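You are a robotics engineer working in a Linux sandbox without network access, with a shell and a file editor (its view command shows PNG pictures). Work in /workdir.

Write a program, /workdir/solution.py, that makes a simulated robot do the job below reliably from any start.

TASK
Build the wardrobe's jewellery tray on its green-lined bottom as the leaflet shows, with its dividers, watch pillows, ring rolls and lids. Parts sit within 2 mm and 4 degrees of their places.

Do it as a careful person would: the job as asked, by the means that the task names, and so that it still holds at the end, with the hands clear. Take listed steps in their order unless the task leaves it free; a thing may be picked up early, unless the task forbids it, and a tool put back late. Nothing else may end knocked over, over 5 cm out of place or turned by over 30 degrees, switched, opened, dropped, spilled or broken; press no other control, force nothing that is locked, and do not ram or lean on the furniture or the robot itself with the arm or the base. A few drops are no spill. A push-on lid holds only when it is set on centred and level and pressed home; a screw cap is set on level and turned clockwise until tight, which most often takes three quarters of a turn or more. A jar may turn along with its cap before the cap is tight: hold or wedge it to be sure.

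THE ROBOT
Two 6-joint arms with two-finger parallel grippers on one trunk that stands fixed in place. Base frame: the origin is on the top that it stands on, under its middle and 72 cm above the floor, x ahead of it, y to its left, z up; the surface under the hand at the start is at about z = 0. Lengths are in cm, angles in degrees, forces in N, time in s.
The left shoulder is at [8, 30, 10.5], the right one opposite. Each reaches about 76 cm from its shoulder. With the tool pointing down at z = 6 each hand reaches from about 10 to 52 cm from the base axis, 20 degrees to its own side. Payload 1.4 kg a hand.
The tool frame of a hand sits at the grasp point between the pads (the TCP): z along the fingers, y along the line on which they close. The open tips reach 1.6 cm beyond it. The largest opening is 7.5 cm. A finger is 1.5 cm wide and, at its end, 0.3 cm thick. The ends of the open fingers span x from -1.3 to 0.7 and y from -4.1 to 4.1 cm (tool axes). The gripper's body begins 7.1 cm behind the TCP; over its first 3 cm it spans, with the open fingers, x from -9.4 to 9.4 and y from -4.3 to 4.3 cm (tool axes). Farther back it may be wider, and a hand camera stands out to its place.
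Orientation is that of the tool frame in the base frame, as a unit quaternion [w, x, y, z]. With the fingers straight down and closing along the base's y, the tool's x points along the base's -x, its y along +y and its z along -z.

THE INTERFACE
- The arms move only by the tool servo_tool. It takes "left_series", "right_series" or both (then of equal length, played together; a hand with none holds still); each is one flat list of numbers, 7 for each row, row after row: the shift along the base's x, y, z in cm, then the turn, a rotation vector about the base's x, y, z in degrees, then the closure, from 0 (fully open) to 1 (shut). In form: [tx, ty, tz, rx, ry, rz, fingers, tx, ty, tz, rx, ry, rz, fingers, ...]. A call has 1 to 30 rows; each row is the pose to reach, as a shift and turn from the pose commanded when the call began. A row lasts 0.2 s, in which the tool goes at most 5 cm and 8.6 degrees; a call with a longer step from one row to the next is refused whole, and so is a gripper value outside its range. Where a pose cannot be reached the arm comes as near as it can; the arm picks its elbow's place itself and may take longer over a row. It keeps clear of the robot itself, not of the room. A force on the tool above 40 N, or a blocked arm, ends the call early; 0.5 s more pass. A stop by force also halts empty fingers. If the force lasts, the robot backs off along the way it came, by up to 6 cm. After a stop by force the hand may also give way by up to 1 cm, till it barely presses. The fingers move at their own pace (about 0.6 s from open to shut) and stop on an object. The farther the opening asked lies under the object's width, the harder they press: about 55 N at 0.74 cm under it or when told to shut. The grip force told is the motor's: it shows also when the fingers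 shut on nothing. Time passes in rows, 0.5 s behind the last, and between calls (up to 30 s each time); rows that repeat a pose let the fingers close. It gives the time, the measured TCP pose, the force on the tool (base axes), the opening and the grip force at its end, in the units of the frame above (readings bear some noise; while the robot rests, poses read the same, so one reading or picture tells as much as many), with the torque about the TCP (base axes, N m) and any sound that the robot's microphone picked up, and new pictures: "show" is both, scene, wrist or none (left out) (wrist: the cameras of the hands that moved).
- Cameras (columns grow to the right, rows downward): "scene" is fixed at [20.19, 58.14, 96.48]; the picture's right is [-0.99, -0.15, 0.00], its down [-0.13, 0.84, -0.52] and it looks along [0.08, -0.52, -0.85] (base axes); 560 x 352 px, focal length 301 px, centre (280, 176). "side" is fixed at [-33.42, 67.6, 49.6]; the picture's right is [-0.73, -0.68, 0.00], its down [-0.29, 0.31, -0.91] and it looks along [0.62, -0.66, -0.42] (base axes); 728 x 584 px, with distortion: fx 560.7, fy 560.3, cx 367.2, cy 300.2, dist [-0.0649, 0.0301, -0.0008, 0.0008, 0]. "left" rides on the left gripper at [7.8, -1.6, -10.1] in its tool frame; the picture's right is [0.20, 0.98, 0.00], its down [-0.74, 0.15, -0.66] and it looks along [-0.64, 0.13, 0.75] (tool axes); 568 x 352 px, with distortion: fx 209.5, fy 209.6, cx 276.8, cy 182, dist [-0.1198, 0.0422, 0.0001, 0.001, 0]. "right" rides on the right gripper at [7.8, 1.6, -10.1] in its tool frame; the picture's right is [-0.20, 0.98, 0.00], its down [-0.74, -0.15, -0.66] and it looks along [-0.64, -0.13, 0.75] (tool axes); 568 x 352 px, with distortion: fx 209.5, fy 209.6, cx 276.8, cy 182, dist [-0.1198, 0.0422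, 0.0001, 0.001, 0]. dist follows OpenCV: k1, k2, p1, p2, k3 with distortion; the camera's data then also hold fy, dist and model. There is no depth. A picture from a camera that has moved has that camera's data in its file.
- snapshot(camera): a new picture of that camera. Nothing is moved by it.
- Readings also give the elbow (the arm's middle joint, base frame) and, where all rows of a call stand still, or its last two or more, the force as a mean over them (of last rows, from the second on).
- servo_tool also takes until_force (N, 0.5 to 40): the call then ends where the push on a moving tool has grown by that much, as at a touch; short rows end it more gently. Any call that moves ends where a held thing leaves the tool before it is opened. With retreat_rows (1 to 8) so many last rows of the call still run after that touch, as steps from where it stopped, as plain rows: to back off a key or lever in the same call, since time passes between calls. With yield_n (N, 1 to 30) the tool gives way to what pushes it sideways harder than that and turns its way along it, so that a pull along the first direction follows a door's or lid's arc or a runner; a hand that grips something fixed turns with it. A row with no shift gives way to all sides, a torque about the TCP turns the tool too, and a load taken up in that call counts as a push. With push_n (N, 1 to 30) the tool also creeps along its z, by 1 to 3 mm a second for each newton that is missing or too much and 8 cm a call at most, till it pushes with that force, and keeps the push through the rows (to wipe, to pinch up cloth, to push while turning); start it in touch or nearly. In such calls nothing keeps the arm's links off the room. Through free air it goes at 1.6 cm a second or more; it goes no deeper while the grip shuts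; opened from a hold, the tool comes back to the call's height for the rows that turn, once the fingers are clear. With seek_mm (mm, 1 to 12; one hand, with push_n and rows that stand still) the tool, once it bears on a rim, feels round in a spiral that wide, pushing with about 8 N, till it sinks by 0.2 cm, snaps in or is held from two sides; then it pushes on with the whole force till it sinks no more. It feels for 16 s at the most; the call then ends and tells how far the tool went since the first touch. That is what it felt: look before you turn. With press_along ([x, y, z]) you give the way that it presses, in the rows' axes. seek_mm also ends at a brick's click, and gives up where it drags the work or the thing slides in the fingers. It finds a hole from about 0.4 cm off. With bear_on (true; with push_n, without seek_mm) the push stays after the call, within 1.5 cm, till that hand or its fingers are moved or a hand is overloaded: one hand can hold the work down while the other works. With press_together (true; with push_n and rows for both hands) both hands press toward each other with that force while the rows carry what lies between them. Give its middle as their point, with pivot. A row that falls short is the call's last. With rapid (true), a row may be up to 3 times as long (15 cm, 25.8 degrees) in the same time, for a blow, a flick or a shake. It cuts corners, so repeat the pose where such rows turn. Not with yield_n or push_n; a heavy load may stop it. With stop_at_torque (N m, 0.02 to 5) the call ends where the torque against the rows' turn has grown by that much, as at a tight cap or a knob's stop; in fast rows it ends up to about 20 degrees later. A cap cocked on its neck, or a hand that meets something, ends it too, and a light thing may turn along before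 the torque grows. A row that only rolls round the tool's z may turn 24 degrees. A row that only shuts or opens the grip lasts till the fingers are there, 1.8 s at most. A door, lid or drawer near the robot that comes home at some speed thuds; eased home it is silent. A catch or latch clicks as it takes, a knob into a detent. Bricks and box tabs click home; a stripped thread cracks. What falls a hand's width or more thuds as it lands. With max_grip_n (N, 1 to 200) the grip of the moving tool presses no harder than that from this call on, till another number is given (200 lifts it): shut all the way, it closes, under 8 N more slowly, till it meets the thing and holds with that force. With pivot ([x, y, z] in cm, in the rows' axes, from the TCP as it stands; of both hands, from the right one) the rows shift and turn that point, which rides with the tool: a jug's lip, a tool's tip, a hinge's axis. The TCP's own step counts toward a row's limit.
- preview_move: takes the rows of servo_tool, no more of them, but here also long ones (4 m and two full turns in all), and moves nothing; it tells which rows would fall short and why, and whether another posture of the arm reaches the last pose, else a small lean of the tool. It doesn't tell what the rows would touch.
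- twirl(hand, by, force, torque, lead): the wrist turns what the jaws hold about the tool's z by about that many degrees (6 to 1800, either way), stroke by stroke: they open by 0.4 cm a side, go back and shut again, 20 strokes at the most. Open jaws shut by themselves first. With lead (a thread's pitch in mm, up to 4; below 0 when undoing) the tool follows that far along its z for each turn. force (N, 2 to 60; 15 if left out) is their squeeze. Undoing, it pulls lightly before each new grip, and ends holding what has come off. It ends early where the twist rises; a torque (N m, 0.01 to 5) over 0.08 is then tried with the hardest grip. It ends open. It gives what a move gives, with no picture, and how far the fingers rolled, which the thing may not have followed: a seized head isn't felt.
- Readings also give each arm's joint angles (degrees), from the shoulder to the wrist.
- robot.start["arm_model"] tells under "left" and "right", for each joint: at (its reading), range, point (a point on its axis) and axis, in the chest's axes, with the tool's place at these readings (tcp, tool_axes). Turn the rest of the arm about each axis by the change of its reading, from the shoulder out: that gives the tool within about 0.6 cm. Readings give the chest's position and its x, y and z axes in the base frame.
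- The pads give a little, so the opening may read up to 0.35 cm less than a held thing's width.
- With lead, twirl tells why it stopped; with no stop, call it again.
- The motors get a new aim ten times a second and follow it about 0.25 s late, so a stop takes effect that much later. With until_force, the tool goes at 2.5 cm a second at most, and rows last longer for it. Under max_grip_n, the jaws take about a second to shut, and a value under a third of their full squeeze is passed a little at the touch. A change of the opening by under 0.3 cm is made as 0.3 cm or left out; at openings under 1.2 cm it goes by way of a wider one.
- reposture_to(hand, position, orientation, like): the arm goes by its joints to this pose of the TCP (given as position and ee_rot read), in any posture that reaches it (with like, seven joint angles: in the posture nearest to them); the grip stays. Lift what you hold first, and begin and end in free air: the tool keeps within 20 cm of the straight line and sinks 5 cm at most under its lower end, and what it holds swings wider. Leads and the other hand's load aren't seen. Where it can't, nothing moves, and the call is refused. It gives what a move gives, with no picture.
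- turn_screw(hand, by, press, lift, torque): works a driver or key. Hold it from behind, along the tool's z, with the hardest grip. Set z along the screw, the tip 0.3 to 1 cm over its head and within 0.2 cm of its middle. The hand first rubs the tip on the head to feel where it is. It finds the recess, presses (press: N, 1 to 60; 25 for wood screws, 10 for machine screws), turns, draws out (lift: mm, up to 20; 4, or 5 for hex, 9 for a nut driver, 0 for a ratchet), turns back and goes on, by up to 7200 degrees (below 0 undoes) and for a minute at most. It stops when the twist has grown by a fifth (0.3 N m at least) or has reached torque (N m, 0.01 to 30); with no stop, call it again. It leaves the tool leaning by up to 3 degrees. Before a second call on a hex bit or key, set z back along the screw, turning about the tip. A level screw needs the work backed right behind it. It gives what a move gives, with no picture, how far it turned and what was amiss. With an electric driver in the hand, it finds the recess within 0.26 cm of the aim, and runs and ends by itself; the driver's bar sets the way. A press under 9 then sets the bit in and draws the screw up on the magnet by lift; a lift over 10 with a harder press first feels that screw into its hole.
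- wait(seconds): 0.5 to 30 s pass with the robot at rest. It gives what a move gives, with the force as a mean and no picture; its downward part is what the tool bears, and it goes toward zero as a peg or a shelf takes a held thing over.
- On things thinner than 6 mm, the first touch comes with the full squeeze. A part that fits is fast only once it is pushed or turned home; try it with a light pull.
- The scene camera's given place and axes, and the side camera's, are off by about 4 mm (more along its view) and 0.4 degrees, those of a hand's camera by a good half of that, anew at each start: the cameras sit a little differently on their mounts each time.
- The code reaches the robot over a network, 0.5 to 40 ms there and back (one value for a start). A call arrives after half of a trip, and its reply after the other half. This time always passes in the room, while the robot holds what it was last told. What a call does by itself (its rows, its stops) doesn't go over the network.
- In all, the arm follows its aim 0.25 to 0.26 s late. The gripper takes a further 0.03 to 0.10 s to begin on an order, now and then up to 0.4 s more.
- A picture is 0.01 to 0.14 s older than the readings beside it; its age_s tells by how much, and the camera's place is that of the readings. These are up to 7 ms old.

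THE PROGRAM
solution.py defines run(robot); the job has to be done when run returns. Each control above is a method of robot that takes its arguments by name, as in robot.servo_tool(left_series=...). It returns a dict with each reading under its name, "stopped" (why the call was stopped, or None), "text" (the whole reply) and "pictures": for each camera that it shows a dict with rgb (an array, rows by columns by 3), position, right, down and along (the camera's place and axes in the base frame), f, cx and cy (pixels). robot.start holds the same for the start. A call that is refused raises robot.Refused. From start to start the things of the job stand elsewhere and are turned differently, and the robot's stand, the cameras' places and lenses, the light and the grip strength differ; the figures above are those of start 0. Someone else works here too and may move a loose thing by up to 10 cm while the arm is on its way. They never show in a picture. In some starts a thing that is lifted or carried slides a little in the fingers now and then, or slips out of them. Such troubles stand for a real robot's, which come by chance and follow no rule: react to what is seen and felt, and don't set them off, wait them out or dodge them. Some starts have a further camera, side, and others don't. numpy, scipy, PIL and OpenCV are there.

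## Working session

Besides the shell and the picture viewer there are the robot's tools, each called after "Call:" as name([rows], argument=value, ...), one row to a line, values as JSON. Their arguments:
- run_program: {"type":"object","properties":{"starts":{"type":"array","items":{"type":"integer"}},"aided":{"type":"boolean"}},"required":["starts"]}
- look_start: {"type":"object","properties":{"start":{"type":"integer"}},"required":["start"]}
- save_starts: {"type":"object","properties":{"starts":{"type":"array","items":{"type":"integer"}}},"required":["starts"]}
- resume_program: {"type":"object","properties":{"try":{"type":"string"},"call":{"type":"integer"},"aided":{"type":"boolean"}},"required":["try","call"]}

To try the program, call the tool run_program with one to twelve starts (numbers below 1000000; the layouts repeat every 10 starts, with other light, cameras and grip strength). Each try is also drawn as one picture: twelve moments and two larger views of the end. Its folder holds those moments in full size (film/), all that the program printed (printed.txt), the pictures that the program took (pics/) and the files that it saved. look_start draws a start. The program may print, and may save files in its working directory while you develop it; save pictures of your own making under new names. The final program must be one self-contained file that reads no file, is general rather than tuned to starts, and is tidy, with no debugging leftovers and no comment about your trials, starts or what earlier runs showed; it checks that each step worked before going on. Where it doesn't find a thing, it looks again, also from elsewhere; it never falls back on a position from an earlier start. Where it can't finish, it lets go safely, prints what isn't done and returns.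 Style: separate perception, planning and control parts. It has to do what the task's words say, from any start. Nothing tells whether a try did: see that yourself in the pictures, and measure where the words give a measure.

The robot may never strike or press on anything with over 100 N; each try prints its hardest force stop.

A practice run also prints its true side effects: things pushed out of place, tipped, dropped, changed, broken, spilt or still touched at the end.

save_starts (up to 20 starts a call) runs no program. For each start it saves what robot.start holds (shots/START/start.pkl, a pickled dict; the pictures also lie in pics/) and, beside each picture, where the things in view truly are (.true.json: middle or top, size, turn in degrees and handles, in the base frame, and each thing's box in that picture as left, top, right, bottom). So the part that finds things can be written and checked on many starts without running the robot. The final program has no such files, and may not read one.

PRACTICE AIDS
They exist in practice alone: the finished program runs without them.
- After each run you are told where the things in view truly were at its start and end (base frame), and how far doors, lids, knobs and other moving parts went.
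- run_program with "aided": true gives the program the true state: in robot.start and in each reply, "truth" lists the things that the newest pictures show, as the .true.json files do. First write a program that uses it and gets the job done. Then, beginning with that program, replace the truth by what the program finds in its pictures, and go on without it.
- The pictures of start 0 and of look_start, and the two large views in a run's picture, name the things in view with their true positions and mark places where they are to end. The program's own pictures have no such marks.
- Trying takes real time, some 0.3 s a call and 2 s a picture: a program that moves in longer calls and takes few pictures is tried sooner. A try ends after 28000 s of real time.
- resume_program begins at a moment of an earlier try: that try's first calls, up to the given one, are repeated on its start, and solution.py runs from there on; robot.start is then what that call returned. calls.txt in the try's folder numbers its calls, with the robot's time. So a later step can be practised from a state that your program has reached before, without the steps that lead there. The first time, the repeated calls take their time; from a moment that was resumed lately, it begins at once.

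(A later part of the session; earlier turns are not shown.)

```bash
cd /workdir && cat src/40_finder.py
```

```text
# ======================================================================================
# Perception: finding things anywhere on the table
# ======================================================================================

CELL = .5
CELLS = np.dstack(np.mgrid[-20:90:CELL, -95:95:CELL])

# How dark the leaflet's print is, from 0 to 9, in rows from its top.
LEAFLET_PRINT = '''
    43333233223210000000  31112211112100110001  35875136531544215542  32464134521345112441
    22222212322121200000  24665256642565300000  22343223422334100000  11137653111127666300
    11278977111127887400  22223452212126666311'''.split()


def cell_values(chart, points):
    index = np.rint((points[..., :2] - CELLS[0, 0]) / CELL).astype(int)
    return chart[tuple(np.moveaxis(np.clip(index, 0, np.array(chart.shape) - 1), -1, 0))]


def blend(views, images, z=0, normal=(0, 0, 1)):
    """Sums an image of each view over the cells at a height; close views along a normal count
    most."""
    points, total = np.dstack([CELLS, np.full(CELLS.shape[:2], z)]), 0
    for view, image in zip(views, images):
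        rays = view.pose[:3, 3] - points
        weight = view.shows(points) * view.focal[0] * (rays @ normal) / (rays ** 2).sum(2)
        total = total + np.maximum(weight, 0)[..., None] * sample(image, view.project(points)[0])
    return total


def find_table(views):
    """The cells within the table's outline, and those where its cool, bare top shows."""
    images = [np.dstack([view.materials[..., TABLE] * (view.warmth < .06),
                         1 - view.materials[..., UNKNOWN]]) for view in views]
    cool, seen = cv2.split(blend(views, images))
    bare = ndimage.binary_opening(cool > .6 * seen + .1, iterations=3)
    bare = ndimage.binary_propagation(bare & (np.abs(CELLS - (25, 0)) < (30, 45)).all(2), mask=bare)
    spans = []
    for counts in (bare.sum(1), (bare & (CELLS[..., X] < 50)).sum(0)):
        wide = counts > .4 * counts.max()
        spans.append((wide.cumsum() > 2) & (wide[::-1].cumsum()[::-1] > 2))
    return np.outer(*spans), bare & np.outer(*spans)


def find_leaflet(views, table):
    """The pose, facing the robot, in which the leaflet's print best matches the views, or None."""
    ink = np.array([list(row) for row in LEAFLET_PRINT], float)
    ink = (ink - ink.mean()) / ink.std() / ink.size
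    width, depth, height = SHAPES[LEAFLET].size
    images = [np.dstack([np.minimum(view.light, 1), np.ones_like(view.light)]) for view in views]
    cells, yaws = CELLS[::2, ::2][table[::2, ::2]], np.arange(-135, -44, 3)
    sums = np.zeros((3, len(yaws), len(cells)))
    for row, z in zip(ink, height * (1 - (np.arange(len(ink)) + .5) / len(ink))):
        light, seen = cv2.split(cv2.GaussianBlur(blend(views, images, z, (-.77, 0, .64)), (0, 0), 1.5))
        chart = (light + .15) / (seen + .2)
        spots = grid(width * ((np.arange(len(row)) + .5) / len(row) - .5), [.837 * z - depth / 2], [0])
        for index, yaw in enumerate(yaws):
            values = cell_values(chart, cells[:, None] + apply(turn(Z, yaw), spots)[:, :2])
            sums[:, index] += values @ row, values.sum(1) / ink.size, (values ** 2).sum(1) / ink.size
    score = -sums[0] / np.sqrt(sums[2] - sums[1] ** 2 + .003)
    index, cell = np.unravel_index(score.argmax(), score.shape)
    return flat(*cells[cell], 0, yaws[index]) if score.max() > .5 else None


@cache
def probes(shape, count):
    """Rows of point, normal times area, and material, spread evenly over a thing's faces."""
    faces, rows = shape.size.prod() / shape.size, []
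    for axis, sign in itertools.product(range(3), (-1, 1)):
        number = int(count / 2 * (.85 * faces[axis] / faces.sum() + .05))
        shares = np.full((number, 3), .5)
        shares[:, np.arange(3) != axis] = \
            np.c_[np.arange(number) / number + .5 / number, np.arange(number) * .618034 + .3] % 1
        normal = sign * np.eye(3)[axis]
        eye = shape.middle + 3e3 * normal
        rays = shape.low + shares * shape.size - eye
        depth, thing, material, _ = cast(eye, rays, alone(shape, np.eye(4)))
        rows.append(np.c_[eye + depth[:, None] * rays,
                          np.tile(faces[axis] / number * normal, (number, 1)), material][thing == 0])
    return np.random.default_rng(0).permutation(np.vstack(rows))


class Witness:
    """What one view shows that the known things do not account for; the view's pose may be off
    by some slack, in pixels."""
    STRIDE = 2

    def __init__(self, view, table, bodies, slack):
        self.view, self.eye, uv = view, view.pose[:3, 3], view.pixels(self.STRIDE)
        self.width, self.rays = uv.shape[1], view.rays(uv).astype(np.float32)
        odds = sample(view.materials, uv)
        seen = odds @ LOOKS
        seen[..., CREAM] += (1 - odds.sum(2)) * (sample(view.warmth[..., None], uv)[..., 0] > .12)
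        nearby = ndimage.maximum_filter(seen, (1 + slack, 1 + slack, 1))
        self.seen, self.nearby = (np.float16(a).reshape(len(self.rays), -1) for a in (seen, nearby))
        self.depth = self.eye[Z] / np.maximum(-self.rays[:, Z], .01)
        on_table = cell_values(table, self.eye + self.depth[:, None] * self.rays)
        self.expected = np.where(on_table, TABLE, UNKNOWN)
        self.depth[~view.clear[tuple(uv.reshape(-1, 2).astype(int).T[::-1])]] = 0
        self.include(bodies)

    def include(self, bodies):
        """Takes further things as known. Then reckons for each pixel what speaks for each material
        being there, what speaks against it, and whether the pixel can tell."""
        for body in bodies:
            depth, _, material, _ = cast(self.eye, self.rays, alone(body.shape, body.pose))
            front = (material >= 0) & (depth < self.depth)
            self.depth[front], self.expected[front] = depth[front], material[front]
        explained = np.take_along_axis(self.seen, self.expected[:, None], 1)
        pro = (.7 * self.seen + .3 * self.nearby) * (1 - .7 * explained)
        contra = (1 - self.nearby) * (.3 + 2.7 * explained)
        tells = (self.expected[:, None] != np.arange(UNKNOWN + 1)) \
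            & (self.expected[:, None] != UNKNOWN)
        self.gains = np.stack([pro * tells, contra * tells, tells], -1).astype(np.float16)

    def gain(self, points, materials):
        """The gains at points, less where the view is coarse and none where they are hidden."""
        uv, depth = self.view.project(points)
        u, v = np.moveaxis((np.clip(uv, 0, self.view.size - 2) / self.STRIDE + .25).astype(int), -1, 0)
        pixel = v * self.width + u
        shows = self.view.inside(uv, 2) & (depth > 2) & (depth < self.depth[pixel] + .5)
        sharpness = np.minimum(1, self.view.focal[0] / np.maximum(depth, 2) / 6)
        return self.gains[pixel, materials] * (shows * sharpness)[..., None]


SEATED, AT_REST, TUMBLED = range(3)     # how a thing may lie


class Search:
    """Seeks the pose in which one more thing of a kind explains the most of some views."""

    def __init__(self, kind, shape, how, witnesses, rng):
        self.kind, self.shape, self.how, self.witnesses, self.rng = kind, shape, how, witnesses, rng
        self.probes = probes(shape, 600 if how == SEATED else 200).astype(np.float32)
        if how == SEATED:       # in a holder or the tray, parts hide all but each other's tops
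            self.probes = self.probes[(self.probes[:, Z] > shape.high[Z] - 1) | (self.probes[:, 5] > 0)]

    def gains(self, poses, which=slice(None)):
        """For each pose the areas in all views that speak for it, against it, and that can tell."""
        rows, total = self.probes[which], np.zeros((len(poses), 3))
        points = apply_each(poses.astype(np.float32), rows[:, :3])
        middles = apply_each(poses, self.shape.middle[None])[:, 0]
        for witness in self.witnesses:
            uv, depth = witness.view.project(middles)
            near = np.flatnonzero(witness.view.inside(uv, -60) & (depth > 2))
            rays = witness.eye - middles[near]
            rays = (rays[:, None] @ poses[near, :3, :3])[:, 0] / norm(rays, axis=1)[:, None]
            area = np.maximum(rays @ rows[:, 3:6].T, 0) * np.where(rows[:, 6] == BRASS, 6, 1)
            total[near] += (area[:, None] @ witness.gain(points[near], rows[:, 6].astype(int)))[:, 0]
        return total

    def scatter(self, rest, table, count=3000):
        """Poses like a given one, slid and turned to where the thing's colour is unexplained."""
        core = self.shape.solids[{BOTTOM: 1, LID: -1}.get(self.kind, 0)]
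        cells = CELLS[::2, ::2][table[::2, ::2]]
        points = np.c_[cells, np.full(len(cells), apply(rest, core.cloud)[:, Z].mean())]
        pro, contra, _ = sum(witness.gain(points, core.material) for witness in self.witnesses).T
        anchors = cells[pro > .5 * contra + .2]
        if not len(anchors):
            return []
        poses = np.tile(rest, (count, 1, 1))
        poses[:, X, 3] += core.high[X] * self.rng.uniform(-.6, .6, count)
        poses = turn(Z, self.rng.uniform(0, 360, count)) @ poses
        poses[:, :2, 3] += self.rng.choice(anchors, count)
        return poses

    def climb(self, poses, spread):
        """Improves the best poses by ever smaller random steps, keeping ever fewer of them."""
        poses = poses[np.argsort(self.gains(poses, slice(40)) @ (-1, .15, 0))[:64]]
        for scale, kept in zip(np.geomspace(1, .08, 10), (48, 32, 16, 12, 8, 6, 4, 3, 2, 1)):
            steps = scale * np.array(spread) * self.rng.normal(size=(len(poses), 9 + 60 // kept, 6))
            steps[:, 0] = 0
            tried = (poses @ pose(self.shape.middle))[:, None].repeat(steps.shape[1], 1)
            turns = Rotation.from_rotvec(steps[..., 3:].reshape(-1, 3), degrees=True).as_matrix()
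            tried[..., :3, :3] = turns.reshape(len(poses), -1, 3, 3) @ tried[..., :3, :3]
            tried[..., :3, 3] += steps[..., :3]
            tried = tried @ pose(-self.shape.middle)
            gain = self.gains(tried.reshape(-1, 4, 4), slice(90 if kept > 10 else None))
            gain = gain.reshape(len(poses), -1, 3) @ (1, -min(1, .25 / scale), 0)
            poses = tried[np.arange(len(poses)), gain.argmax(1)][np.argsort(-gain.max(1))[:kept]]
        return poses[0]

    def match(self, T):
        pro, contra, most = self.gains(T[None])[0]
        if self.kind == LID and self.gains(T[None], self.probes[:, 6] == BRASS)[0] @ (1, 0, -.25) < 0:
            pro = 0
        return Match(pro - contra, most, T)


# A pose, the area that it explains in all views, and the most that it could.
Match = namedtuple('Match', 'gain most pose')


def rests(kind):
    """The poses in which a thing may rest over the origin."""
    size = SHAPES[kind].size
    on_side = shift(z=size[Y] / 2) @ turn(X, 90) @ shift(z=-size[Z] / 2)
    if kind in BOARDS + CUSHIONS:
        return [np.eye(4), on_side]
    return [shift(z=.2 * (kind == BOTTOM))]


def ways_round(shape):
    """The four half turns, or none, that leave a thing's outline as it is."""
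    about = pose(shape.middle)
    return [np.eye(4)] + [about @ turn(axis, 180) @ inv(about) for axis in (Z, X, Y)]


def like_before(body, T):
    """Of the poses that look like T, the one that is upright and heads as the body did."""
    ways = ways_round(body.shape)[:4 if body.kind in BOARDS + CUSHIONS else 2]
    return max((T @ way for way in ways), key=lambda W: 9 * W[Z, Z] + W[:3, X] @ body.value[:3, X])


def mark_evidence(body, T, view, others):
    """How much a view speaks for a board's grooves, notches and holes being where they are in
    pose T: they should look different from the wood beside them."""
    points, normals = apply(T, MARKS[body.kind][:, :3]), MARKS[body.kind][:, 3:] @ T[:3, :3].T
    inward = -np.sign(MARKS[body.kind][:, :1]) * T[:3, X]
    rays = view.pose[:3, 3] - points
    lines = points[:, None] + np.array([-.2, 0, .2, 1.3, 1.7])[:, None] * inward[:, None]
    uv, depth = view.project(lines)
    scene = Scene([(b.shape, b.pose) for b in others] + view.robot.things, view.robot.balls)
    free = cast(view.pose[:3, 3], -rays, scene)[0] > .98
    facing = np.clip((rays * normals).sum(1) / norm(rays, axis=1) - .2, 0, .5)
    weight = free * view.inside(uv).all(1) * (depth.min(1) > 2) * facing \
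        * np.clip(norm(uv[:, 3] - uv[:, 1], axis=1) / 1.3 - 2, 0, 8)
    colours = sample(view.rgb, uv) + 8
    beside = colours[:, 3:].mean(1, keepdims=True)
    contrast = (norm(colours[:, :3] - beside, axis=2) / norm(beside, axis=2)).max(1)
    return weight @ (np.minimum(contrast, .45) - .2)


class Finder:
    """Keeps the tracker's list of things complete and true."""

    LANDMARKS = (BOTTOM, *CUSHIONS, *HOLDERS)

    def __init__(self, tracker):
        self.tracker, self.rng = tracker, np.random.default_rng(0)
        self.table = self.bare_table = None

    def within(self, reach):
        """The table's cells that are no farther than this from an arm's base."""
        return self.table & np.any([norm(CELLS - hand.chain.base[:2], axis=2) < reach
                                    for hand in self.tracker.hands.values()], 0)

    def reserve(self, shape, T):
        """No longer offers the table round a shape in a pose for setting things down."""
        cells = np.dstack([CELLS, np.full(CELLS.shape[:2], T[Z, 3])])
        self.bare_table = self.bare_table & (shape.distance(apply(inv(T), cells)) > 3)

    def witnesses(self, views, rough=False):
        return [Witness(view, self.within(72), self.tracker.resting,
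                        14 if rough and view.camera in SIDES else 2) for view in views]

    def overlaps(self, shape, T, how):
        """Whether a shape in a pose would stand in the way of a known thing."""
        core = apply(T, shape.middle + .7 * (shape.skin - shape.middle))
        sole = core * (1, 1, 0) + (0, 0, max(0, apply(T, shape.skin)[:, Z].min()) + .3)
        points = np.vstack([core, sole]) if how == AT_REST else core
        return core[:, Z].min() < -.4 or any(
            how != SEATED and body.shape.distance(apply(inv(body.pose), points)).min() < -.25
            or body.kind in PLACES and shape.distance(apply(inv(T), body.middle)) < .3
            for body in self.tracker.bodies)

    def starts(self, search):
        """Groups of poses from which to seek a thing, and how far to stray from them."""
        kind, length = search.kind, search.shape.size[X]
        if search.how == SEATED:
            poses = [holder.pose @ shift(0, y, SLOT_FLOOR) for y in SLOTS
                     for holder in self.tracker.all(HELD_IN.get(kind))]
            poses += [tray.pose @ place for tray in self.tracker.all(BOTTOM) for place in PLACES[kind]]
            free = [T for T in poses if not self.overlaps(search.shape, T, SEATED)]
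            return [np.array(free)], (.3, .3, 0, 0, 0, 1)
        slide, swing = 1 + length / 20, 3 + 100 / length
        if search.how == AT_REST:
            return [search.scatter(rest, self.within(62)) for rest in rests(kind)], \
                (slide, slide, 0, 0, 0, swing)
        tumbled = rests(kind) + [shift(z=2) @ turn(X, 160)] * (kind == LID)
        return [search.scatter(shift(z=z) @ rest, self.within(62)) for rest in tumbled
                for z in (1, 3, 5)], (slide, slide, 1, 2 * swing, 2 * swing, swing)

    def locate(self, search):
        """The best match from each group of starts."""
        groups, spread = self.starts(search) if self.tracker.lost(search.kind) else ([], None)
        return [search.match(search.climb(poses, spread)) for poses in groups if len(poses)]

    def merit(self, search, match):
        """How much a match is to be preferred to others; nothing if it does not convince."""
        size = search.shape.size
        least = 2 if search.how == SEATED else .25 * size.prod() / size.min()
        if match.gain < max(least, .4 * match.most) or self.overlaps(search.shape, match.pose, search.how):
            return 0
        return match.gain ** 2 / match.most * (1.1 if is_upright(match.pose) else 1) \
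            * (.7 if search.how == TUMBLED else 1)

    def find(self, views, kinds, hows, rough=False):
        """Looks for the lost things of some kinds. Takes the best match of all first, and seeks
        anew wherever that has explained what another match was drawn to."""
        witnesses = self.witnesses(views, rough) if self.tracker.lost(*kinds) else []
        searches = [Search(kind, self.tracker.whole(kind), how, witnesses, self.rng)
                    for kind in kinds for how in hows]
        found = {search: self.locate(search) for search in searches}
        while options := [(merit, search, match) for search in searches for match in found[search]
                          if (merit := self.merit(search, match))]:
            _, best, match = max(options, key=lambda option: option[0])
            body, doubt = self.tracker.lost(best.kind)[0], 1 if rough else .4
            uneven = .2 if best.kind == BOTTOM else {SEATED: .03, AT_REST: .1, TUMBLED: .6}[best.how]
            swing = 6 if best.kind in HOLDERS else doubt * (3 + 50 / body.shape.size[X])
            self.tracker.put(body, like_before(body, match.pose),
                             (doubt, doubt, uneven, 5 * uneven, 5 * uneven, swing))
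            for witness in witnesses:
                witness.include([b for b in self.tracker.resting if body in (b, b.parent)])
            for search in searches:
                if search.kind == best.kind or search.how == SEATED and best.kind in BOARDS or any(
                        search.match(old.pose).gain < old.gain - .1 * old.most for old in found[search]):
                    found[search] = self.locate(search)

    def turn_right(self, body, views):
        """Turns a board's model to the way round that its marks have shown so far. Tells whether
        that is another way than before."""
        ways, others = ways_round(body.shape), [b for b in self.tracker.resting if b is not body]
        body.evidence += [sum(mark_evidence(body, body.pose @ way, view, others) for view in views)
                          for way in ways]
        best = body.evidence[:2 if body.kind == SHORT_WALL or is_upright(body.pose) else 4].argmax()
        body.value, body.evidence = body.value @ ways[best], body.evidence[np.arange(4) ^ best]
        return best > 0

    def glance(self, views):
        """Finds the table and the leaflet on it."""
        self.table, self.bare_table = find_table(views)
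        if (T := find_leaflet(views, self.table)) is not None:
            self.tracker.put(next(b for b in self.tracker.stock if b.kind == LEAFLET), T, np.zeros(6))

    def first_look(self, views):
        """Finds some landmarks roughly, only to set the cameras right by them."""
        self.glance(views)
        self.find(views, self.LANDMARKS, [AT_REST], rough=True)
        self.tracker.review(views)
        for body in self.tracker.bodies:
            self.tracker.lose(body)
        self.glance(views)

    def sift(self, views, least):
        """Fits everything to the views, and loses the things of whose edges less than a share
        shows. Tells whether there were any. A cushion's edges do not show in its cell."""
        tracker, support = self.tracker, self.tracker.review(views)
        for body in tracker.resting:
            seen = pooled([support[b] for b in support if body in (b, b.parent)])
            share = .3 if body.kind in HOLDERS else least
            missing = max(seen.expected * (share - seen.share),
                          seen.expected_along * (share - .15 - seen.share_along))
            if missing > 4 and (body.kind not in CUSHIONS or tracker.seat_of(body) is None):
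                tracker.lose(body)
        return len(tracker.bodies) < len(support)

    def take_stock(self, views, hows):
        """Looks for all things that are lost, and again for those that then fit badly."""
        unsure = self.tracker.lost(*BOARDS)
        for least in (.6, .5, .4):
            if self.tracker.lost(*self.LANDMARKS):
                self.find(views, (BOTTOM, *HOLDERS), [AT_REST])
                self.find(views, CUSHIONS, [SEATED, *hows])
                self.tracker.review(views)
            self.find(views, BOARDS, [SEATED])
            self.find(views, (*BOARDS, LID), [SEATED, *hows])
            if not self.sift(views, least):
                break
        for body in unsure:
            if body.known:
                self.turn_right(body, views)
```

```bash
cd /workdir && cat src/70_job.py src/65_fitting.py
```

```text
# ======================================================================================
# Control: looking around
# ======================================================================================

# Points on the robot's left whose surroundings, with those on its right, cover the arms' reach.
LOOKOUTS = np.array([(14, 54, 0), (40, 42, 0), (42, 12, 0), (14, 12, 0)], float)


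class Scout:
    """Moves the cameras about for the finder."""

    def __init__(self, robot, planner, arms):
        self.robot, self.planner, self.arms = robot, planner, arms
        self.tracker, self.finder = planner.tracker, Finder(planner.tracker)
        self.first_views = [self.tracker.view(*item) for item in robot.start['pictures'].items()]
        self.visited, self.surveyed = [], False

    def fixed_views(self):
        for arm in self.arms.values():
            arm.park()
        return [snapshot(self.robot, self.tracker, camera)
                for camera in self.tracker.cameras if camera not in SIDES]

    def look(self, side, target, radius, lowest, unlike):
        self.arms[other_side(side)].park()
        self.arms[side].travel(self.planner.viewpoint(side, target, radius, lowest, unlike))
        return self.arms[side].view()

    def tour(self, targets, radius, lowest):
        """A view of each point, by the nearer hand and from where it has not lately looked."""
        views = []
        for target in targets:
            views.append(self.look(SIDES[int(target[Y] < 0)], target, radius, lowest, self.visited))
            self.visited = self.visited[-11:] + [views[-1].pose[:3, 3]]
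        return views

    def tour_of_table(self):
        targets = np.vstack([LOOKOUTS, LOOKOUTS * (1, -1, 1)])
        on_table = cell_values(ndimage.binary_dilation(self.finder.table, iterations=20), targets)
        return self.tour(targets[on_table], 12, 18)

    def survey(self):
        """Finds everything for the first time."""
        for arm in self.arms.values():
            arm.travel(np.r_[arm.hand.joints[0], RAISED[1:]])
        views = self.first_views + self.fixed_views()
        self.finder.glance(views)
        views += self.tour_of_table()
        self.finder.first_look(views)
        self.finder.take_stock(views, [AT_REST])
        self.finder.glance(views)
        if self.tracker.lost(*KIT, *HOLDERS):
            self.finder.take_stock(views[-8:] + self.tour_of_table(), [AT_REST])
        self.surveyed = True

    def search(self, point):
        """Finds out what has changed around a point, and looks elsewhere for what is gone."""
        views = []
        for more in (lambda: self.tour([point * (1, 1, 0)] * 3, 11, 14) + self.fixed_views(),
                     self.tour_of_table):
            views += more()
            self.finder.sift(views, .5)
            if self.tracker.lost(*KIT, *HOLDERS):
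                self.finder.take_stock(views, [AT_REST, TUMBLED])
            if not self.tracker.lost(*KIT):
                break


# ======================================================================================
# Control: the job
# ======================================================================================

MOST_STEPS, MOST_TROUBLES = 120, 25


class Builder:
    """Does, step by step, whatever brings the tray nearer to being done."""

    def __init__(self, robot):
        self.robot, self.tracker = robot, Tracker(robot.start)
        self.planner = Planner(self.tracker)
        self.arms = {side: Arm(robot, self.planner, side) for side in SIDES}
        self.scout = Scout(robot, self.planner, self.arms)
        self.finder = self.scout.finder
        self.focus, self.home = self.tracker.tray, set()
        self.troubles, self.setbacks, self.upset = 0, 0, False

    def jobs(self):
        """The kinds and places that are still empty, in the leaflet's order."""
        return [(kind, place) for kind, places in PLACES.items() for place in places
                if not any(body.place is not None and norm((body.place - place)[:3, 3]) < .1
                           for body in self.tracker.all(kind))]

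    def route(self, kind):
        places = [place for wanted, place in self.jobs() if wanted == kind]
        return Route(self.planner, self.finder.bare_table, kind, places)

    def confirm(self, arm, body, amounts):
        """Makes sure that a part is where it is thought to be. Tells whether it also lies the
        way round that it was thought to."""
        view = arm.view()
        if self.tracker.refit(view, body, amounts)[body].poor:
            if not body.parent:
                self.tracker.lose(body)
            raise Trouble(f'the {body.kind} is not where it was')
        return not (body.kind in BOARDS and body.parent is not self.tracker.tray
                    and self.finder.turn_right(body, [view]))

    def reach_for(self, arm, body, grasp):
        """Brings the open fingers round a part, unless it proves to lie another way round."""
        arm.opening, self.focus = grasp.opening, body
        before = grasp.pose @ shift(z=-5 if body.is_held else -grasp.depth)
        arm.travel_over(body.pose @ before, () if body.is_held else (5, 3.5, 2, 1))
        if not self.confirm(arm, body, (.05, .4) if body.parent else (.4, 1.2)):
            return False
        for goal, tolerance in ((before, .4), (grasp.pose, .15)):
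            for _ in range(3):
                arm.settle_at(body.pose @ goal)
                if not self.confirm(arm, body, (.02, .4)):
                    arm.withdraw(4)
                    return False
                if norm((inv(arm.hand.pose) @ body.pose @ goal)[:2, 3]) < tolerance:
                    break
        return True

    def has_room(self, side, body, grasp):
        """Whether a hand can come down on a part and lift it. Near the robot's own foot only
        the robot can tell."""
        arm, tool = self.arms[side], body.pose @ grasp.pose
        before, inward = tool @ shift(z=-grasp.depth), (arm.hand.chain.base - tool[:3, 3])[:2]
        q, margin = self.planner.reach(side, shift(*.7 * inward / norm(inward)) @ np.array(
            [shift(z=5) @ before, before, tool, shift(z=3.5) @ tool, shift(z=7) @ tool]))
        q = q[margin > 0]
        if not len(q) or self.planner.gaps(side, q, grasp.opening)[:, 3].min() > 2:
            return True
        self.arms[other_side(side)].park()
        arm.travel(np.r_[np.clip(q[0, 0], -75, 75), RAISED[1:]])
        return arm.would_pass(q, grasp.opening)

    def take(self, side, body, grasp):
        arm = self.arms[side]
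        self.arms[other_side(side)].park()
        if self.reach_for(arm, body, grasp):
            arm.close_on(body, grasp)
            arm.take_over(body)
            arm.lift()
            arm.check_hold()

    def take_first(self, kind, choices):
        for choice in choices:
            if self.has_room(*choice):
                return self.take(*choice)
        raise Trouble(f'no {kind} is within reach')

    def stand(self, arm, spot):
        """Sets a held part down on the table."""
        body = arm.load
        arm.travel_over(spot @ inv(body.value), (5, 3.5, 2.2))
        arm.check_hold()
        arm.settle_at(shift(z=.8) @ spot @ inv(body.value))
        arm.check_hold(.02)
        arm.ease_to(shift(z=-.4) @ spot @ inv(body.value), .3, 4, touching=True)
        arm.let_go(None, arm.grasp.opening - arm.grasp.width)
        feet = apply(inv(spot), spot[:3, 3] * (1, 1, 0) + grid((-2, 2), (-2, 2), (0,)))
        self.tracker.constrain(body, None, feet, Z, 0, .1)
        arm.withdraw(arm.grasp.depth + 1)
        self.confirm(arm, body, (.1, .5))

    def hand_over(self, giver, offer, grasp):
        body, taker = giver.load, self.arms[other_side(giver.side)]
        giver.travel_over(offer @ inv(body.value), ())
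        giver.settle_at(giver.aim())
        giver.check_hold()
        if self.reach_for(taker, body, grasp):
            taker.close_on(body, grasp)
            taker.take_over(body)
            giver.grip(giver.grasp.opening)
            giver.withdraw(5)
            taker.check_hold()

    def put_aside(self, arm):
        """Sets a held part down wherever there is room."""
        spot = self.route(arm.load.kind).any_spot(arm.side, arm.load, arm.hold(), arm.taken_from)
        self.stand(arm, arm.taken_from if spot is None else spot)

    def fit(self, arm, seat):
        body = arm.load
        self.home.discard(body)
        if (BoardFitting if body.kind in BOARDS else BlockFitting)(arm, seat).run():
            self.home.add(body)
            self.inspect(arm, body)
        self.setbacks = 0

    def inspect(self, arm, body):
        """Looks from another side whether a part, and all the others, sit in their places."""
        tracker = self.tracker
        view = self.scout.look(arm.side, (body.middle + tracker.tray.middle) / 2, 7, 12,
                               [tracker.cameras[arm.side].pose[:3, 3]])
        tracker.unsettle(tracker.tray, .05)
        for part, seen in tracker.refit(view, body, (0, .3, .8)).items():
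            if part.parent is tracker.tray and part.kind not in CUSHIONS:
                seat = tracker.seat_of(part)
                if seat is None or seen.expected * (.5 - seen.share) > 4 \
                        or part is body and seen.expected > 15 and seen.poor:
                    tracker.unsettle(part, .3)
                    raise Trouble(f'a {part.kind} does not sit in its place')
                if rise(part.kind, part.value, seat) > .3:
                    self.home.discard(part)

    def press(self, body):
        """Presses a part home, by the arm that is at hand if it can."""
        route = Route(self.planner, None, body.kind, [body.place])
        options = [(grasp.cost + 3 * arm.is_parked(), side, grasp) for side, arm in self.arms.items()
                   for grasp in route.fitting[side][:1]]
        self.home.add(body)
        if options:
            _, side, grasp = min(options, key=lambda option: option[0])
            self.arms[other_side(side)].park()
            self.focus = body
            if not press_home(self.arms[side], body, next(route.fittings(side, [grasp]))[1], grasp):
                self.tracker.lose(body)
                raise Trouble(f'a {body.kind} does not lie in its place')
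            if body.kind not in CUSHIONS:
                self.inspect(self.arms[side], body)

    def advance(self, arm, kind):
        """Brings a held part one step nearer to its place, or sets it down to take it anew."""
        body = arm.load
        self.arms[other_side(arm.side)].park()
        step = body.kind == kind and arm.setbacks < 2 \
            and self.route(kind).next_step(arm.side, body, arm.hold())
        if not step:
            self.setbacks += 1
            self.put_aside(arm)
        elif step.action == STAND:
            self.stand(arm, step.pose)
        elif step.action == PASS:
            self.hand_over(arm, step.pose, step.grasp)
        else:
            self.fit(arm, step.pose)

    def bring_tray_nearer(self):
        """Pulls the tray to where the arms reach its empty places, or first takes a part that
        lies in the way of that."""
        tray, loose = self.tracker.tray, [body for body in self.tracker.resting
                                          if body.kind in PLACES and not body.parent]
        pulls = (plan_pull(self.planner, self.finder.table, jobs, movable)
                 for movable in ([], loose) for jobs in (self.jobs(), self.jobs()[:1]))
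        pull = next(filter(None, pulls), None)
        if not pull:
            raise Trouble('the tray is out of reach')
        if pull.in_way:
            self.finder.reserve(tray.shape, pose(pull.step) @ tray.pose)
            kind = pull.in_way[0].kind
            self.take_first(kind, self.route(kind).makeshifts(pull.in_way[:1], 2 * self.setbacks))
        else:
            self.pull_tray(pull.side, pull.wall, pull.grasp, pull.step)

    def pull_tray(self, side, wall, grasp, step):
        arm, tray = self.arms[side], self.tracker.tray
        self.arms[other_side(side)].park()
        self.reach_for(arm, wall, grasp)
        arm.close_on(wall, grasp)
        self.home.discard(wall)
        start, origin, way, drawn = arm.aim(), tray.middle, step / norm(step), 0
        try:
            while drawn < norm(step) + 5 and (rest := norm(step) - (tray.middle - origin) @ way) > .4:
                before, drawn = arm.hand.pose, drawn + np.clip(rest, 1, 3)
                arm.ease_to(pose(drawn * way) @ start, .3, 3, touching=True)
                tray.value = shift(*(arm.hand.pose - before)[:2, 3]) @ tray.value
                self.confirm(arm, tray, (.3, 1))
        finally:
            arm.relax()
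            arm.grip(arm.hand.opening + 1.5)
        arm.withdraw(4)
        self.confirm(arm, tray, (.1, .5))

    def recover(self):
        """Gets the hands clear and finds out how things lie now."""
        point = self.focus.middle if self.focus.known else self.tracker.tray.middle
        for arm in sorted(self.arms.values(), key=lambda arm: arm.load is not None):
            arm.setbacks += 1
            arm.get_clear()
        self.scout.search(point)
        self.upset = False

    def unpressed(self):
        """The parts that lie in their seats but are not known to be home."""
        seated = [body for body in self.tracker.bodies if body.place is not None]
        self.home &= set(seated)
        return [body for body in seated if body not in self.home]

    def step(self):
        loaded = [arm for arm in self.arms.values() if arm.load]
        if self.unpressed() and not loaded:
            return self.press(self.unpressed()[0])
        kind, tray = self.jobs()[0][0], self.tracker.tray
        loose = [body for body in self.tracker.all(kind) if body.place is None]
        strays = [body for body in loose
                  if (np.abs(apply(inv(tray.pose), body.middle)) < tray.shape.size / 2)[:2].all()]
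        if not tray.known or not (loaded or loose):
            raise Trouble(f'a {kind if tray.known else BOTTOM} is missing')
        if loaded:
            self.advance(loaded[0], kind)
        elif not self.route(kind).is_open():
            self.bring_tray_nearer()
        else:
            route, whim = self.route(kind), 2 * self.setbacks
            self.take_first(kind, itertools.chain(
                route.choices(strays, whim), route.choices(loose, whim), route.makeshifts(loose, whim)))

    def build(self):
        for _ in range(MOST_STEPS):
            try:
                if not self.scout.surveyed:
                    self.scout.survey()
                if self.upset:
                    self.recover()
                self.tracker.note_places()
                if not self.jobs() and not self.unpressed():
                    return
                self.step()
            except Exception as trouble:
                print(f'Trouble: {trouble}.')
                self.troubles, self.setbacks, self.upset = self.troubles + 1, self.setbacks + 1, True
                if self.troubles > MOST_TROUBLES:
                    return

    def clear_away(self):
        """Leaves the hands empty and out of the way."""
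        for arm in self.arms.values():
            for action in (arm.get_clear, lambda: arm.load and self.put_aside(arm), arm.park):
                try:
                    action()
                except Exception as trouble:
                    print(f'Trouble: {trouble}.')


def run(robot):
    builder = Builder(robot)
    builder.build()
    builder.clear_away()
    undone = [kind for kind, _ in builder.jobs()]
    print(f'Not in place: {", ".join(undone)}.' if undone else 'The tray is built.')


# ======================================================================================
# Control: leading a held part into its seat
# ======================================================================================

# The boards whose grooves take the ends of a board.
MATES = {SHORT_WALL: LONG_WALL, LONG_DIVIDER: SHORT_WALL, SHORT_DIVIDER: LONG_WALL}


def sway(count, radius):
    """Circles, as complex numbers, of ten rows each; they swell at first and die away at last."""
    rows = np.arange(count)
    return radius * np.interp(rows, (0, 5, count - 8, count - 1), (0, 1, 1, 0)) \
        * np.exp(.2j * np.pi * rows)


class Fitting:
    """What fitting a board and fitting a block have in common."""

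    def __init__(self, arm, seat):
        self.arm, self.seat, self.tracker = arm, seat, arm.tracker
        self.body, self.entry = arm.load, ENTRY[arm.load.kind]

    def arrive(self, T):
        """Carries the part over the tray and makes sure that the tray is still there."""
        tray = self.tracker.tray
        self.arm.travel_over(T, (2, 1))
        self.tracker.unsettle(tray, .1)
        support = self.arm.check_hold()
        if pooled([support[body] for body in support if tray in (body, body.parent)]).share < .45:
            self.tracker.unsettle(tray, 1)
            raise Trouble('the tray is not where it was')

    def hover(self, tool, times):
        for _ in range(times):
            self.arm.settle_at(tool())
            self.arm.check_hold(.01)

    def push(self, poses):
        self.arm.lead(poses)
        self.tracker.unsettle(self.tracker.tray, .04)
        self.arm.check_hold(.03)

    def repeat(self, attempt, times):
        """Makes ever bolder attempts until one works."""
        if not any(attempt(boldness) for boldness in range(times)):
            raise Trouble(f'the {self.body.kind} does not go in')

    def height(self):
        return rise(self.body.kind, self.body.pose, self.tracker.tray.pose @ self.seat)

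    def finish(self, home=True):
        """Lets the part go. It is expected to lie in its seat then, or else to stand high in it."""
        arm, tray = self.arm, self.tracker.tray
        arm.relax()
        height = 0 if home else self.height()
        spread = np.array([.06, .06, .04 + height / 2] + [6 / self.body.shape.size[X]] * 3)
        arm.let_go(tray, 1)
        self.tracker.put(self.body, shift(z=height) @ self.seat,
                         spread * (1 + (self.body.kind in CUSHIONS)), tray)
        arm.withdraw(4)


class BoardFitting(Fitting):
    """Starts the end of a board that the camera sees, then the other, and pushes it home. An
    end that meets the rim of its groove or the top of its pin is swayed until it sinks."""

    def __init__(self, arm, seat):
        super().__init__(arm, seat)
        self.on_pins = self.body.kind == LONG_WALL
        self.near = np.sign(self.body.value[X, X])
        self.half = PINS[-1, X] if self.on_pins else self.body.shape.size[X] / 2
        self.slope, self.short = (.8, 0) if self.on_pins else (1.4, -.15)

    def target(self):
        """The seat in the base frame, moved to where the grooves for it have come to be."""
        seat = self.seat
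        mates = [b for b in self.tracker.all(MATES.get(self.body.kind)) if b.place is not None]
        if mates:
            ends = apply(seat, grid((-self.half, self.half), (0,), (self.entry,)))
            mates = [min(mates, key=lambda b: norm(b.place[:3, 3] - end)) for end in ends]
            a, b = (apply(mate.value @ inv(mate.place), end) for mate, end in zip(mates, ends))
            seat = flat(*(a + b)[:2] / 2, seat[Z, 3], np.degrees(np.arctan2(*(b - a)[1::-1])))
        return self.tracker.tray.pose @ seat

    def tool(self, depths, along=0, across=(0, 0)):
        """The tool's pose at which the near and the far end are so deep in, and so far aside."""
        tilt, yaw = (np.degrees(np.arcsin(self.near * (a - b) / 2 / self.half))
                     for a, b in (depths, across))
        part = shift(self.near * (self.half + along), across[0], self.entry - depths[0]) \
            @ turn(Z, yaw) @ turn(Y, tilt) @ shift(-self.near * self.half)
        return self.target() @ part @ inv(self.body.value)

    def dipped(self, depth, aside=0j):
        """The tool's pose with the near end at a depth, and the far end held higher."""
        return self.tool((depth, depth - self.slope), self.short + self.on_pins * aside.real,
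                         (aside.imag, aside.imag))

    def depths(self):
        """How deep the near and the far end are in; one that is beside its pin is not in."""
        ends = apply(inv(self.target()) @ self.body.pose,
                     grid((self.near * self.half, -self.near * self.half), (0,), (0,)))
        return np.where(self.on_pins & (np.abs(ends[:, Y]) > .5), 0, self.entry - ends[:, Z])

    def near_end_is_in(self):
        return self.depths()[0] > (.35 if self.on_pins else .65)

    def start_near_end(self, boldness):
        self.hover(lambda: self.dipped(-.7), 2)
        count = 29 if boldness == 0 else 56
        depths = np.interp(np.linspace(0, 1, count), (0, .1, .8, 1),
                           (-.7, -.2, .7, 1 if self.on_pins else 1.4))
        aside = sway(count, .1 + .16 * (boldness % 3))
        self.push([self.dipped(*row) for row in zip(depths, aside)])
        return self.near_end_is_in()

    def start_far_end(self, boldness):
        """In grooves the near end is kept against the back of its own, so that the far end clears."""
        if not self.near_end_is_in():
            self.repeat(self.start_near_end, 5)
        depths = np.interp(np.linspace(0, 1, 56), (0, .1, .7, 1),
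                           (-.6, -.3, .8, 1.3 if self.on_pins else 1.9))
        aside = sway(56, .22 + .2 * boldness)
        along = np.interp(depths, (-.6, -.3, .6, 1), (self.short, *[.3 + .1 * boldness] * 2, 0)) \
            + np.interp(depths, (.6, 1), (0, .7)) * aside.real
        self.push([self.tool((max(d, .8 if self.on_pins else 1), d), a * (not self.on_pins), (0, s))
                   for d, a, s in zip(depths, along, aside.imag)])
        if not self.on_pins and np.subtract(*self.depths()) > .35:
            self.note_far_end_on_rim()
        return self.depths().min() > (.4 if self.on_pins else 1.2)

    def note_far_end_on_rim(self):
        """A far end that lags lies on the rim, and has swung the board in the pads, which the
        camera hardly shows."""
        self.tracker.unsettle(self.body, 1, slide=.05)
        self.tracker.constrain(self.body, self.tracker.tray, [(-self.near * self.half, 0, 0)], Z,
                               WALL_TOP, .15)

    def push_home(self, boldness):
        """The board is home at its full depth, or near that once it goes no deeper."""
        before, beyond = self.depths().min(), self.entry + .8 + .5 * boldness
        depths = np.r_[np.linspace(before - .2, beyond, 12 + int(3 * self.entry)), [beyond] * 4]
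        self.push([self.tool((d, d), s.real, (s.imag, s.imag))
                   for d, s in zip(depths, sway(len(depths), .08 + .15 * boldness))])
        after = self.depths().min()
        return after > self.entry - (.45 if boldness and after < before + .08 else .15)

    def run(self):
        """Tells whether the board went home. One that sticks is let go, since drawing it back
        would lift the boards that it is wedged in."""
        self.arrive(self.dipped(-1.3))
        self.repeat(self.start_far_end, 4)
        home = False
        try:
            home = any(self.push_home(boldness) for boldness in range(3))
        finally:
            self.finish(home)
        return home


class BlockFitting(Fitting):
    """Lowers a cushion or a lid into its cell."""

    def tool(self, height, x=0, y=0):
        return self.tracker.tray.pose @ self.seat @ shift(x, y, height) @ inv(self.body.value)

    def outward(self):
        """Which way along its y the seat lies from the tray's middle."""
        return np.sign(self.seat[:2, 3] @ self.seat[:2, Y])

    def lower_cushion(self, boldness):
        """A cushion goes down until the fingers reach the dividers, and slides the rest. A roll
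        ends against its divider, away from the other roll."""
        release, count = RELEASE[self.body.kind], 59 + 30 * (boldness > 0)
        heights = np.interp(np.linspace(0, 1, count), (0, .06, .8, .96),
                            (self.entry + .5, self.entry - .1, release, release - .9 - .8 * boldness))
        aside = sway(count, .22 + .14 * boldness)
        if self.body.kind == ROLL:
            aside += 1j * self.outward() * np.interp(range(count), (count - 12, count - 4), (0, .15))
        self.push([self.tool(*row) for row in zip(heights, aside.real, aside.imag)])
        return self.height() < release + .5 + .15 * boldness

    def lower_lid(self, boldness):
        """A lid passes the wall's top with room, then goes down along the wall."""
        heights = np.interp(np.linspace(0, 1, 56), (0, .15, .3, .85, 1), (self.entry + .5, 1.1, .85, -.2, -.6))
        across = self.outward() * np.interp(heights, (.9, 1.1), (.2 + .1 * boldness, -.25))
        along = sway(56, .15 + .17 * boldness).real
        self.push([self.tool(*row) for row in zip(heights, along, across)])
        return self.height() < .35

    def lower(self, boldness):
        self.hover(lambda: self.tool(self.entry + .5), 2)
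        return self.lower_lid(boldness) if self.body.kind == LID else self.lower_cushion(boldness)

    def run(self):
        """Tells whether the part went home."""
        self.arrive(self.tool(self.entry + 1.3))
        self.repeat(self.lower, 5)
        self.finish()
        return self.body.kind == LID


def press_home(arm, body, seat, grasp):
    """Presses on a part in its seat with the shut fingers, which are set as for a grasp. Tells
    whether they find its top where it belongs."""
    tracker, tool, soft = arm.tracker, seat @ grasp.pose, body.kind in CUSHIONS
    tool[Z, 3] += seat[Z, 3] + body.shape.size[Z] - apply(tool, finger_points(0))[:, Z].min()
    above = shift(z=2.8 if soft else 1.5 + rise(body.kind, body.value, seat)) @ tool

    def height():
        tracker.refit(arm.view(), tracker.tray, (.03, .3))
        return (inv(tracker.tray.pose) @ arm.hand.pose - tool)[Z, 3]

    arm.opening = 0
    arm.travel_over(tracker.tray.pose @ above, (2, 1))
    for _ in range(2 - soft):
        height()
        arm.settle_at(tracker.tray.pose @ above)
    height()
    tracker.put(body, seat, [.03] * 3 + [.3] * 3, tracker.tray)
    for beyond in (1.2, 2.2, 3.2):
        arm.ease_to(tracker.tray.pose @ shift(z=-beyond) @ tool, .3, 4, touching=True)
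        if (found := height()) < (.35 if soft else .2):
            break
    arm.ease_to(tracker.tray.pose @ shift(z=3) @ tool)
    return -.7 < found < (.7 if soft else .35)
```

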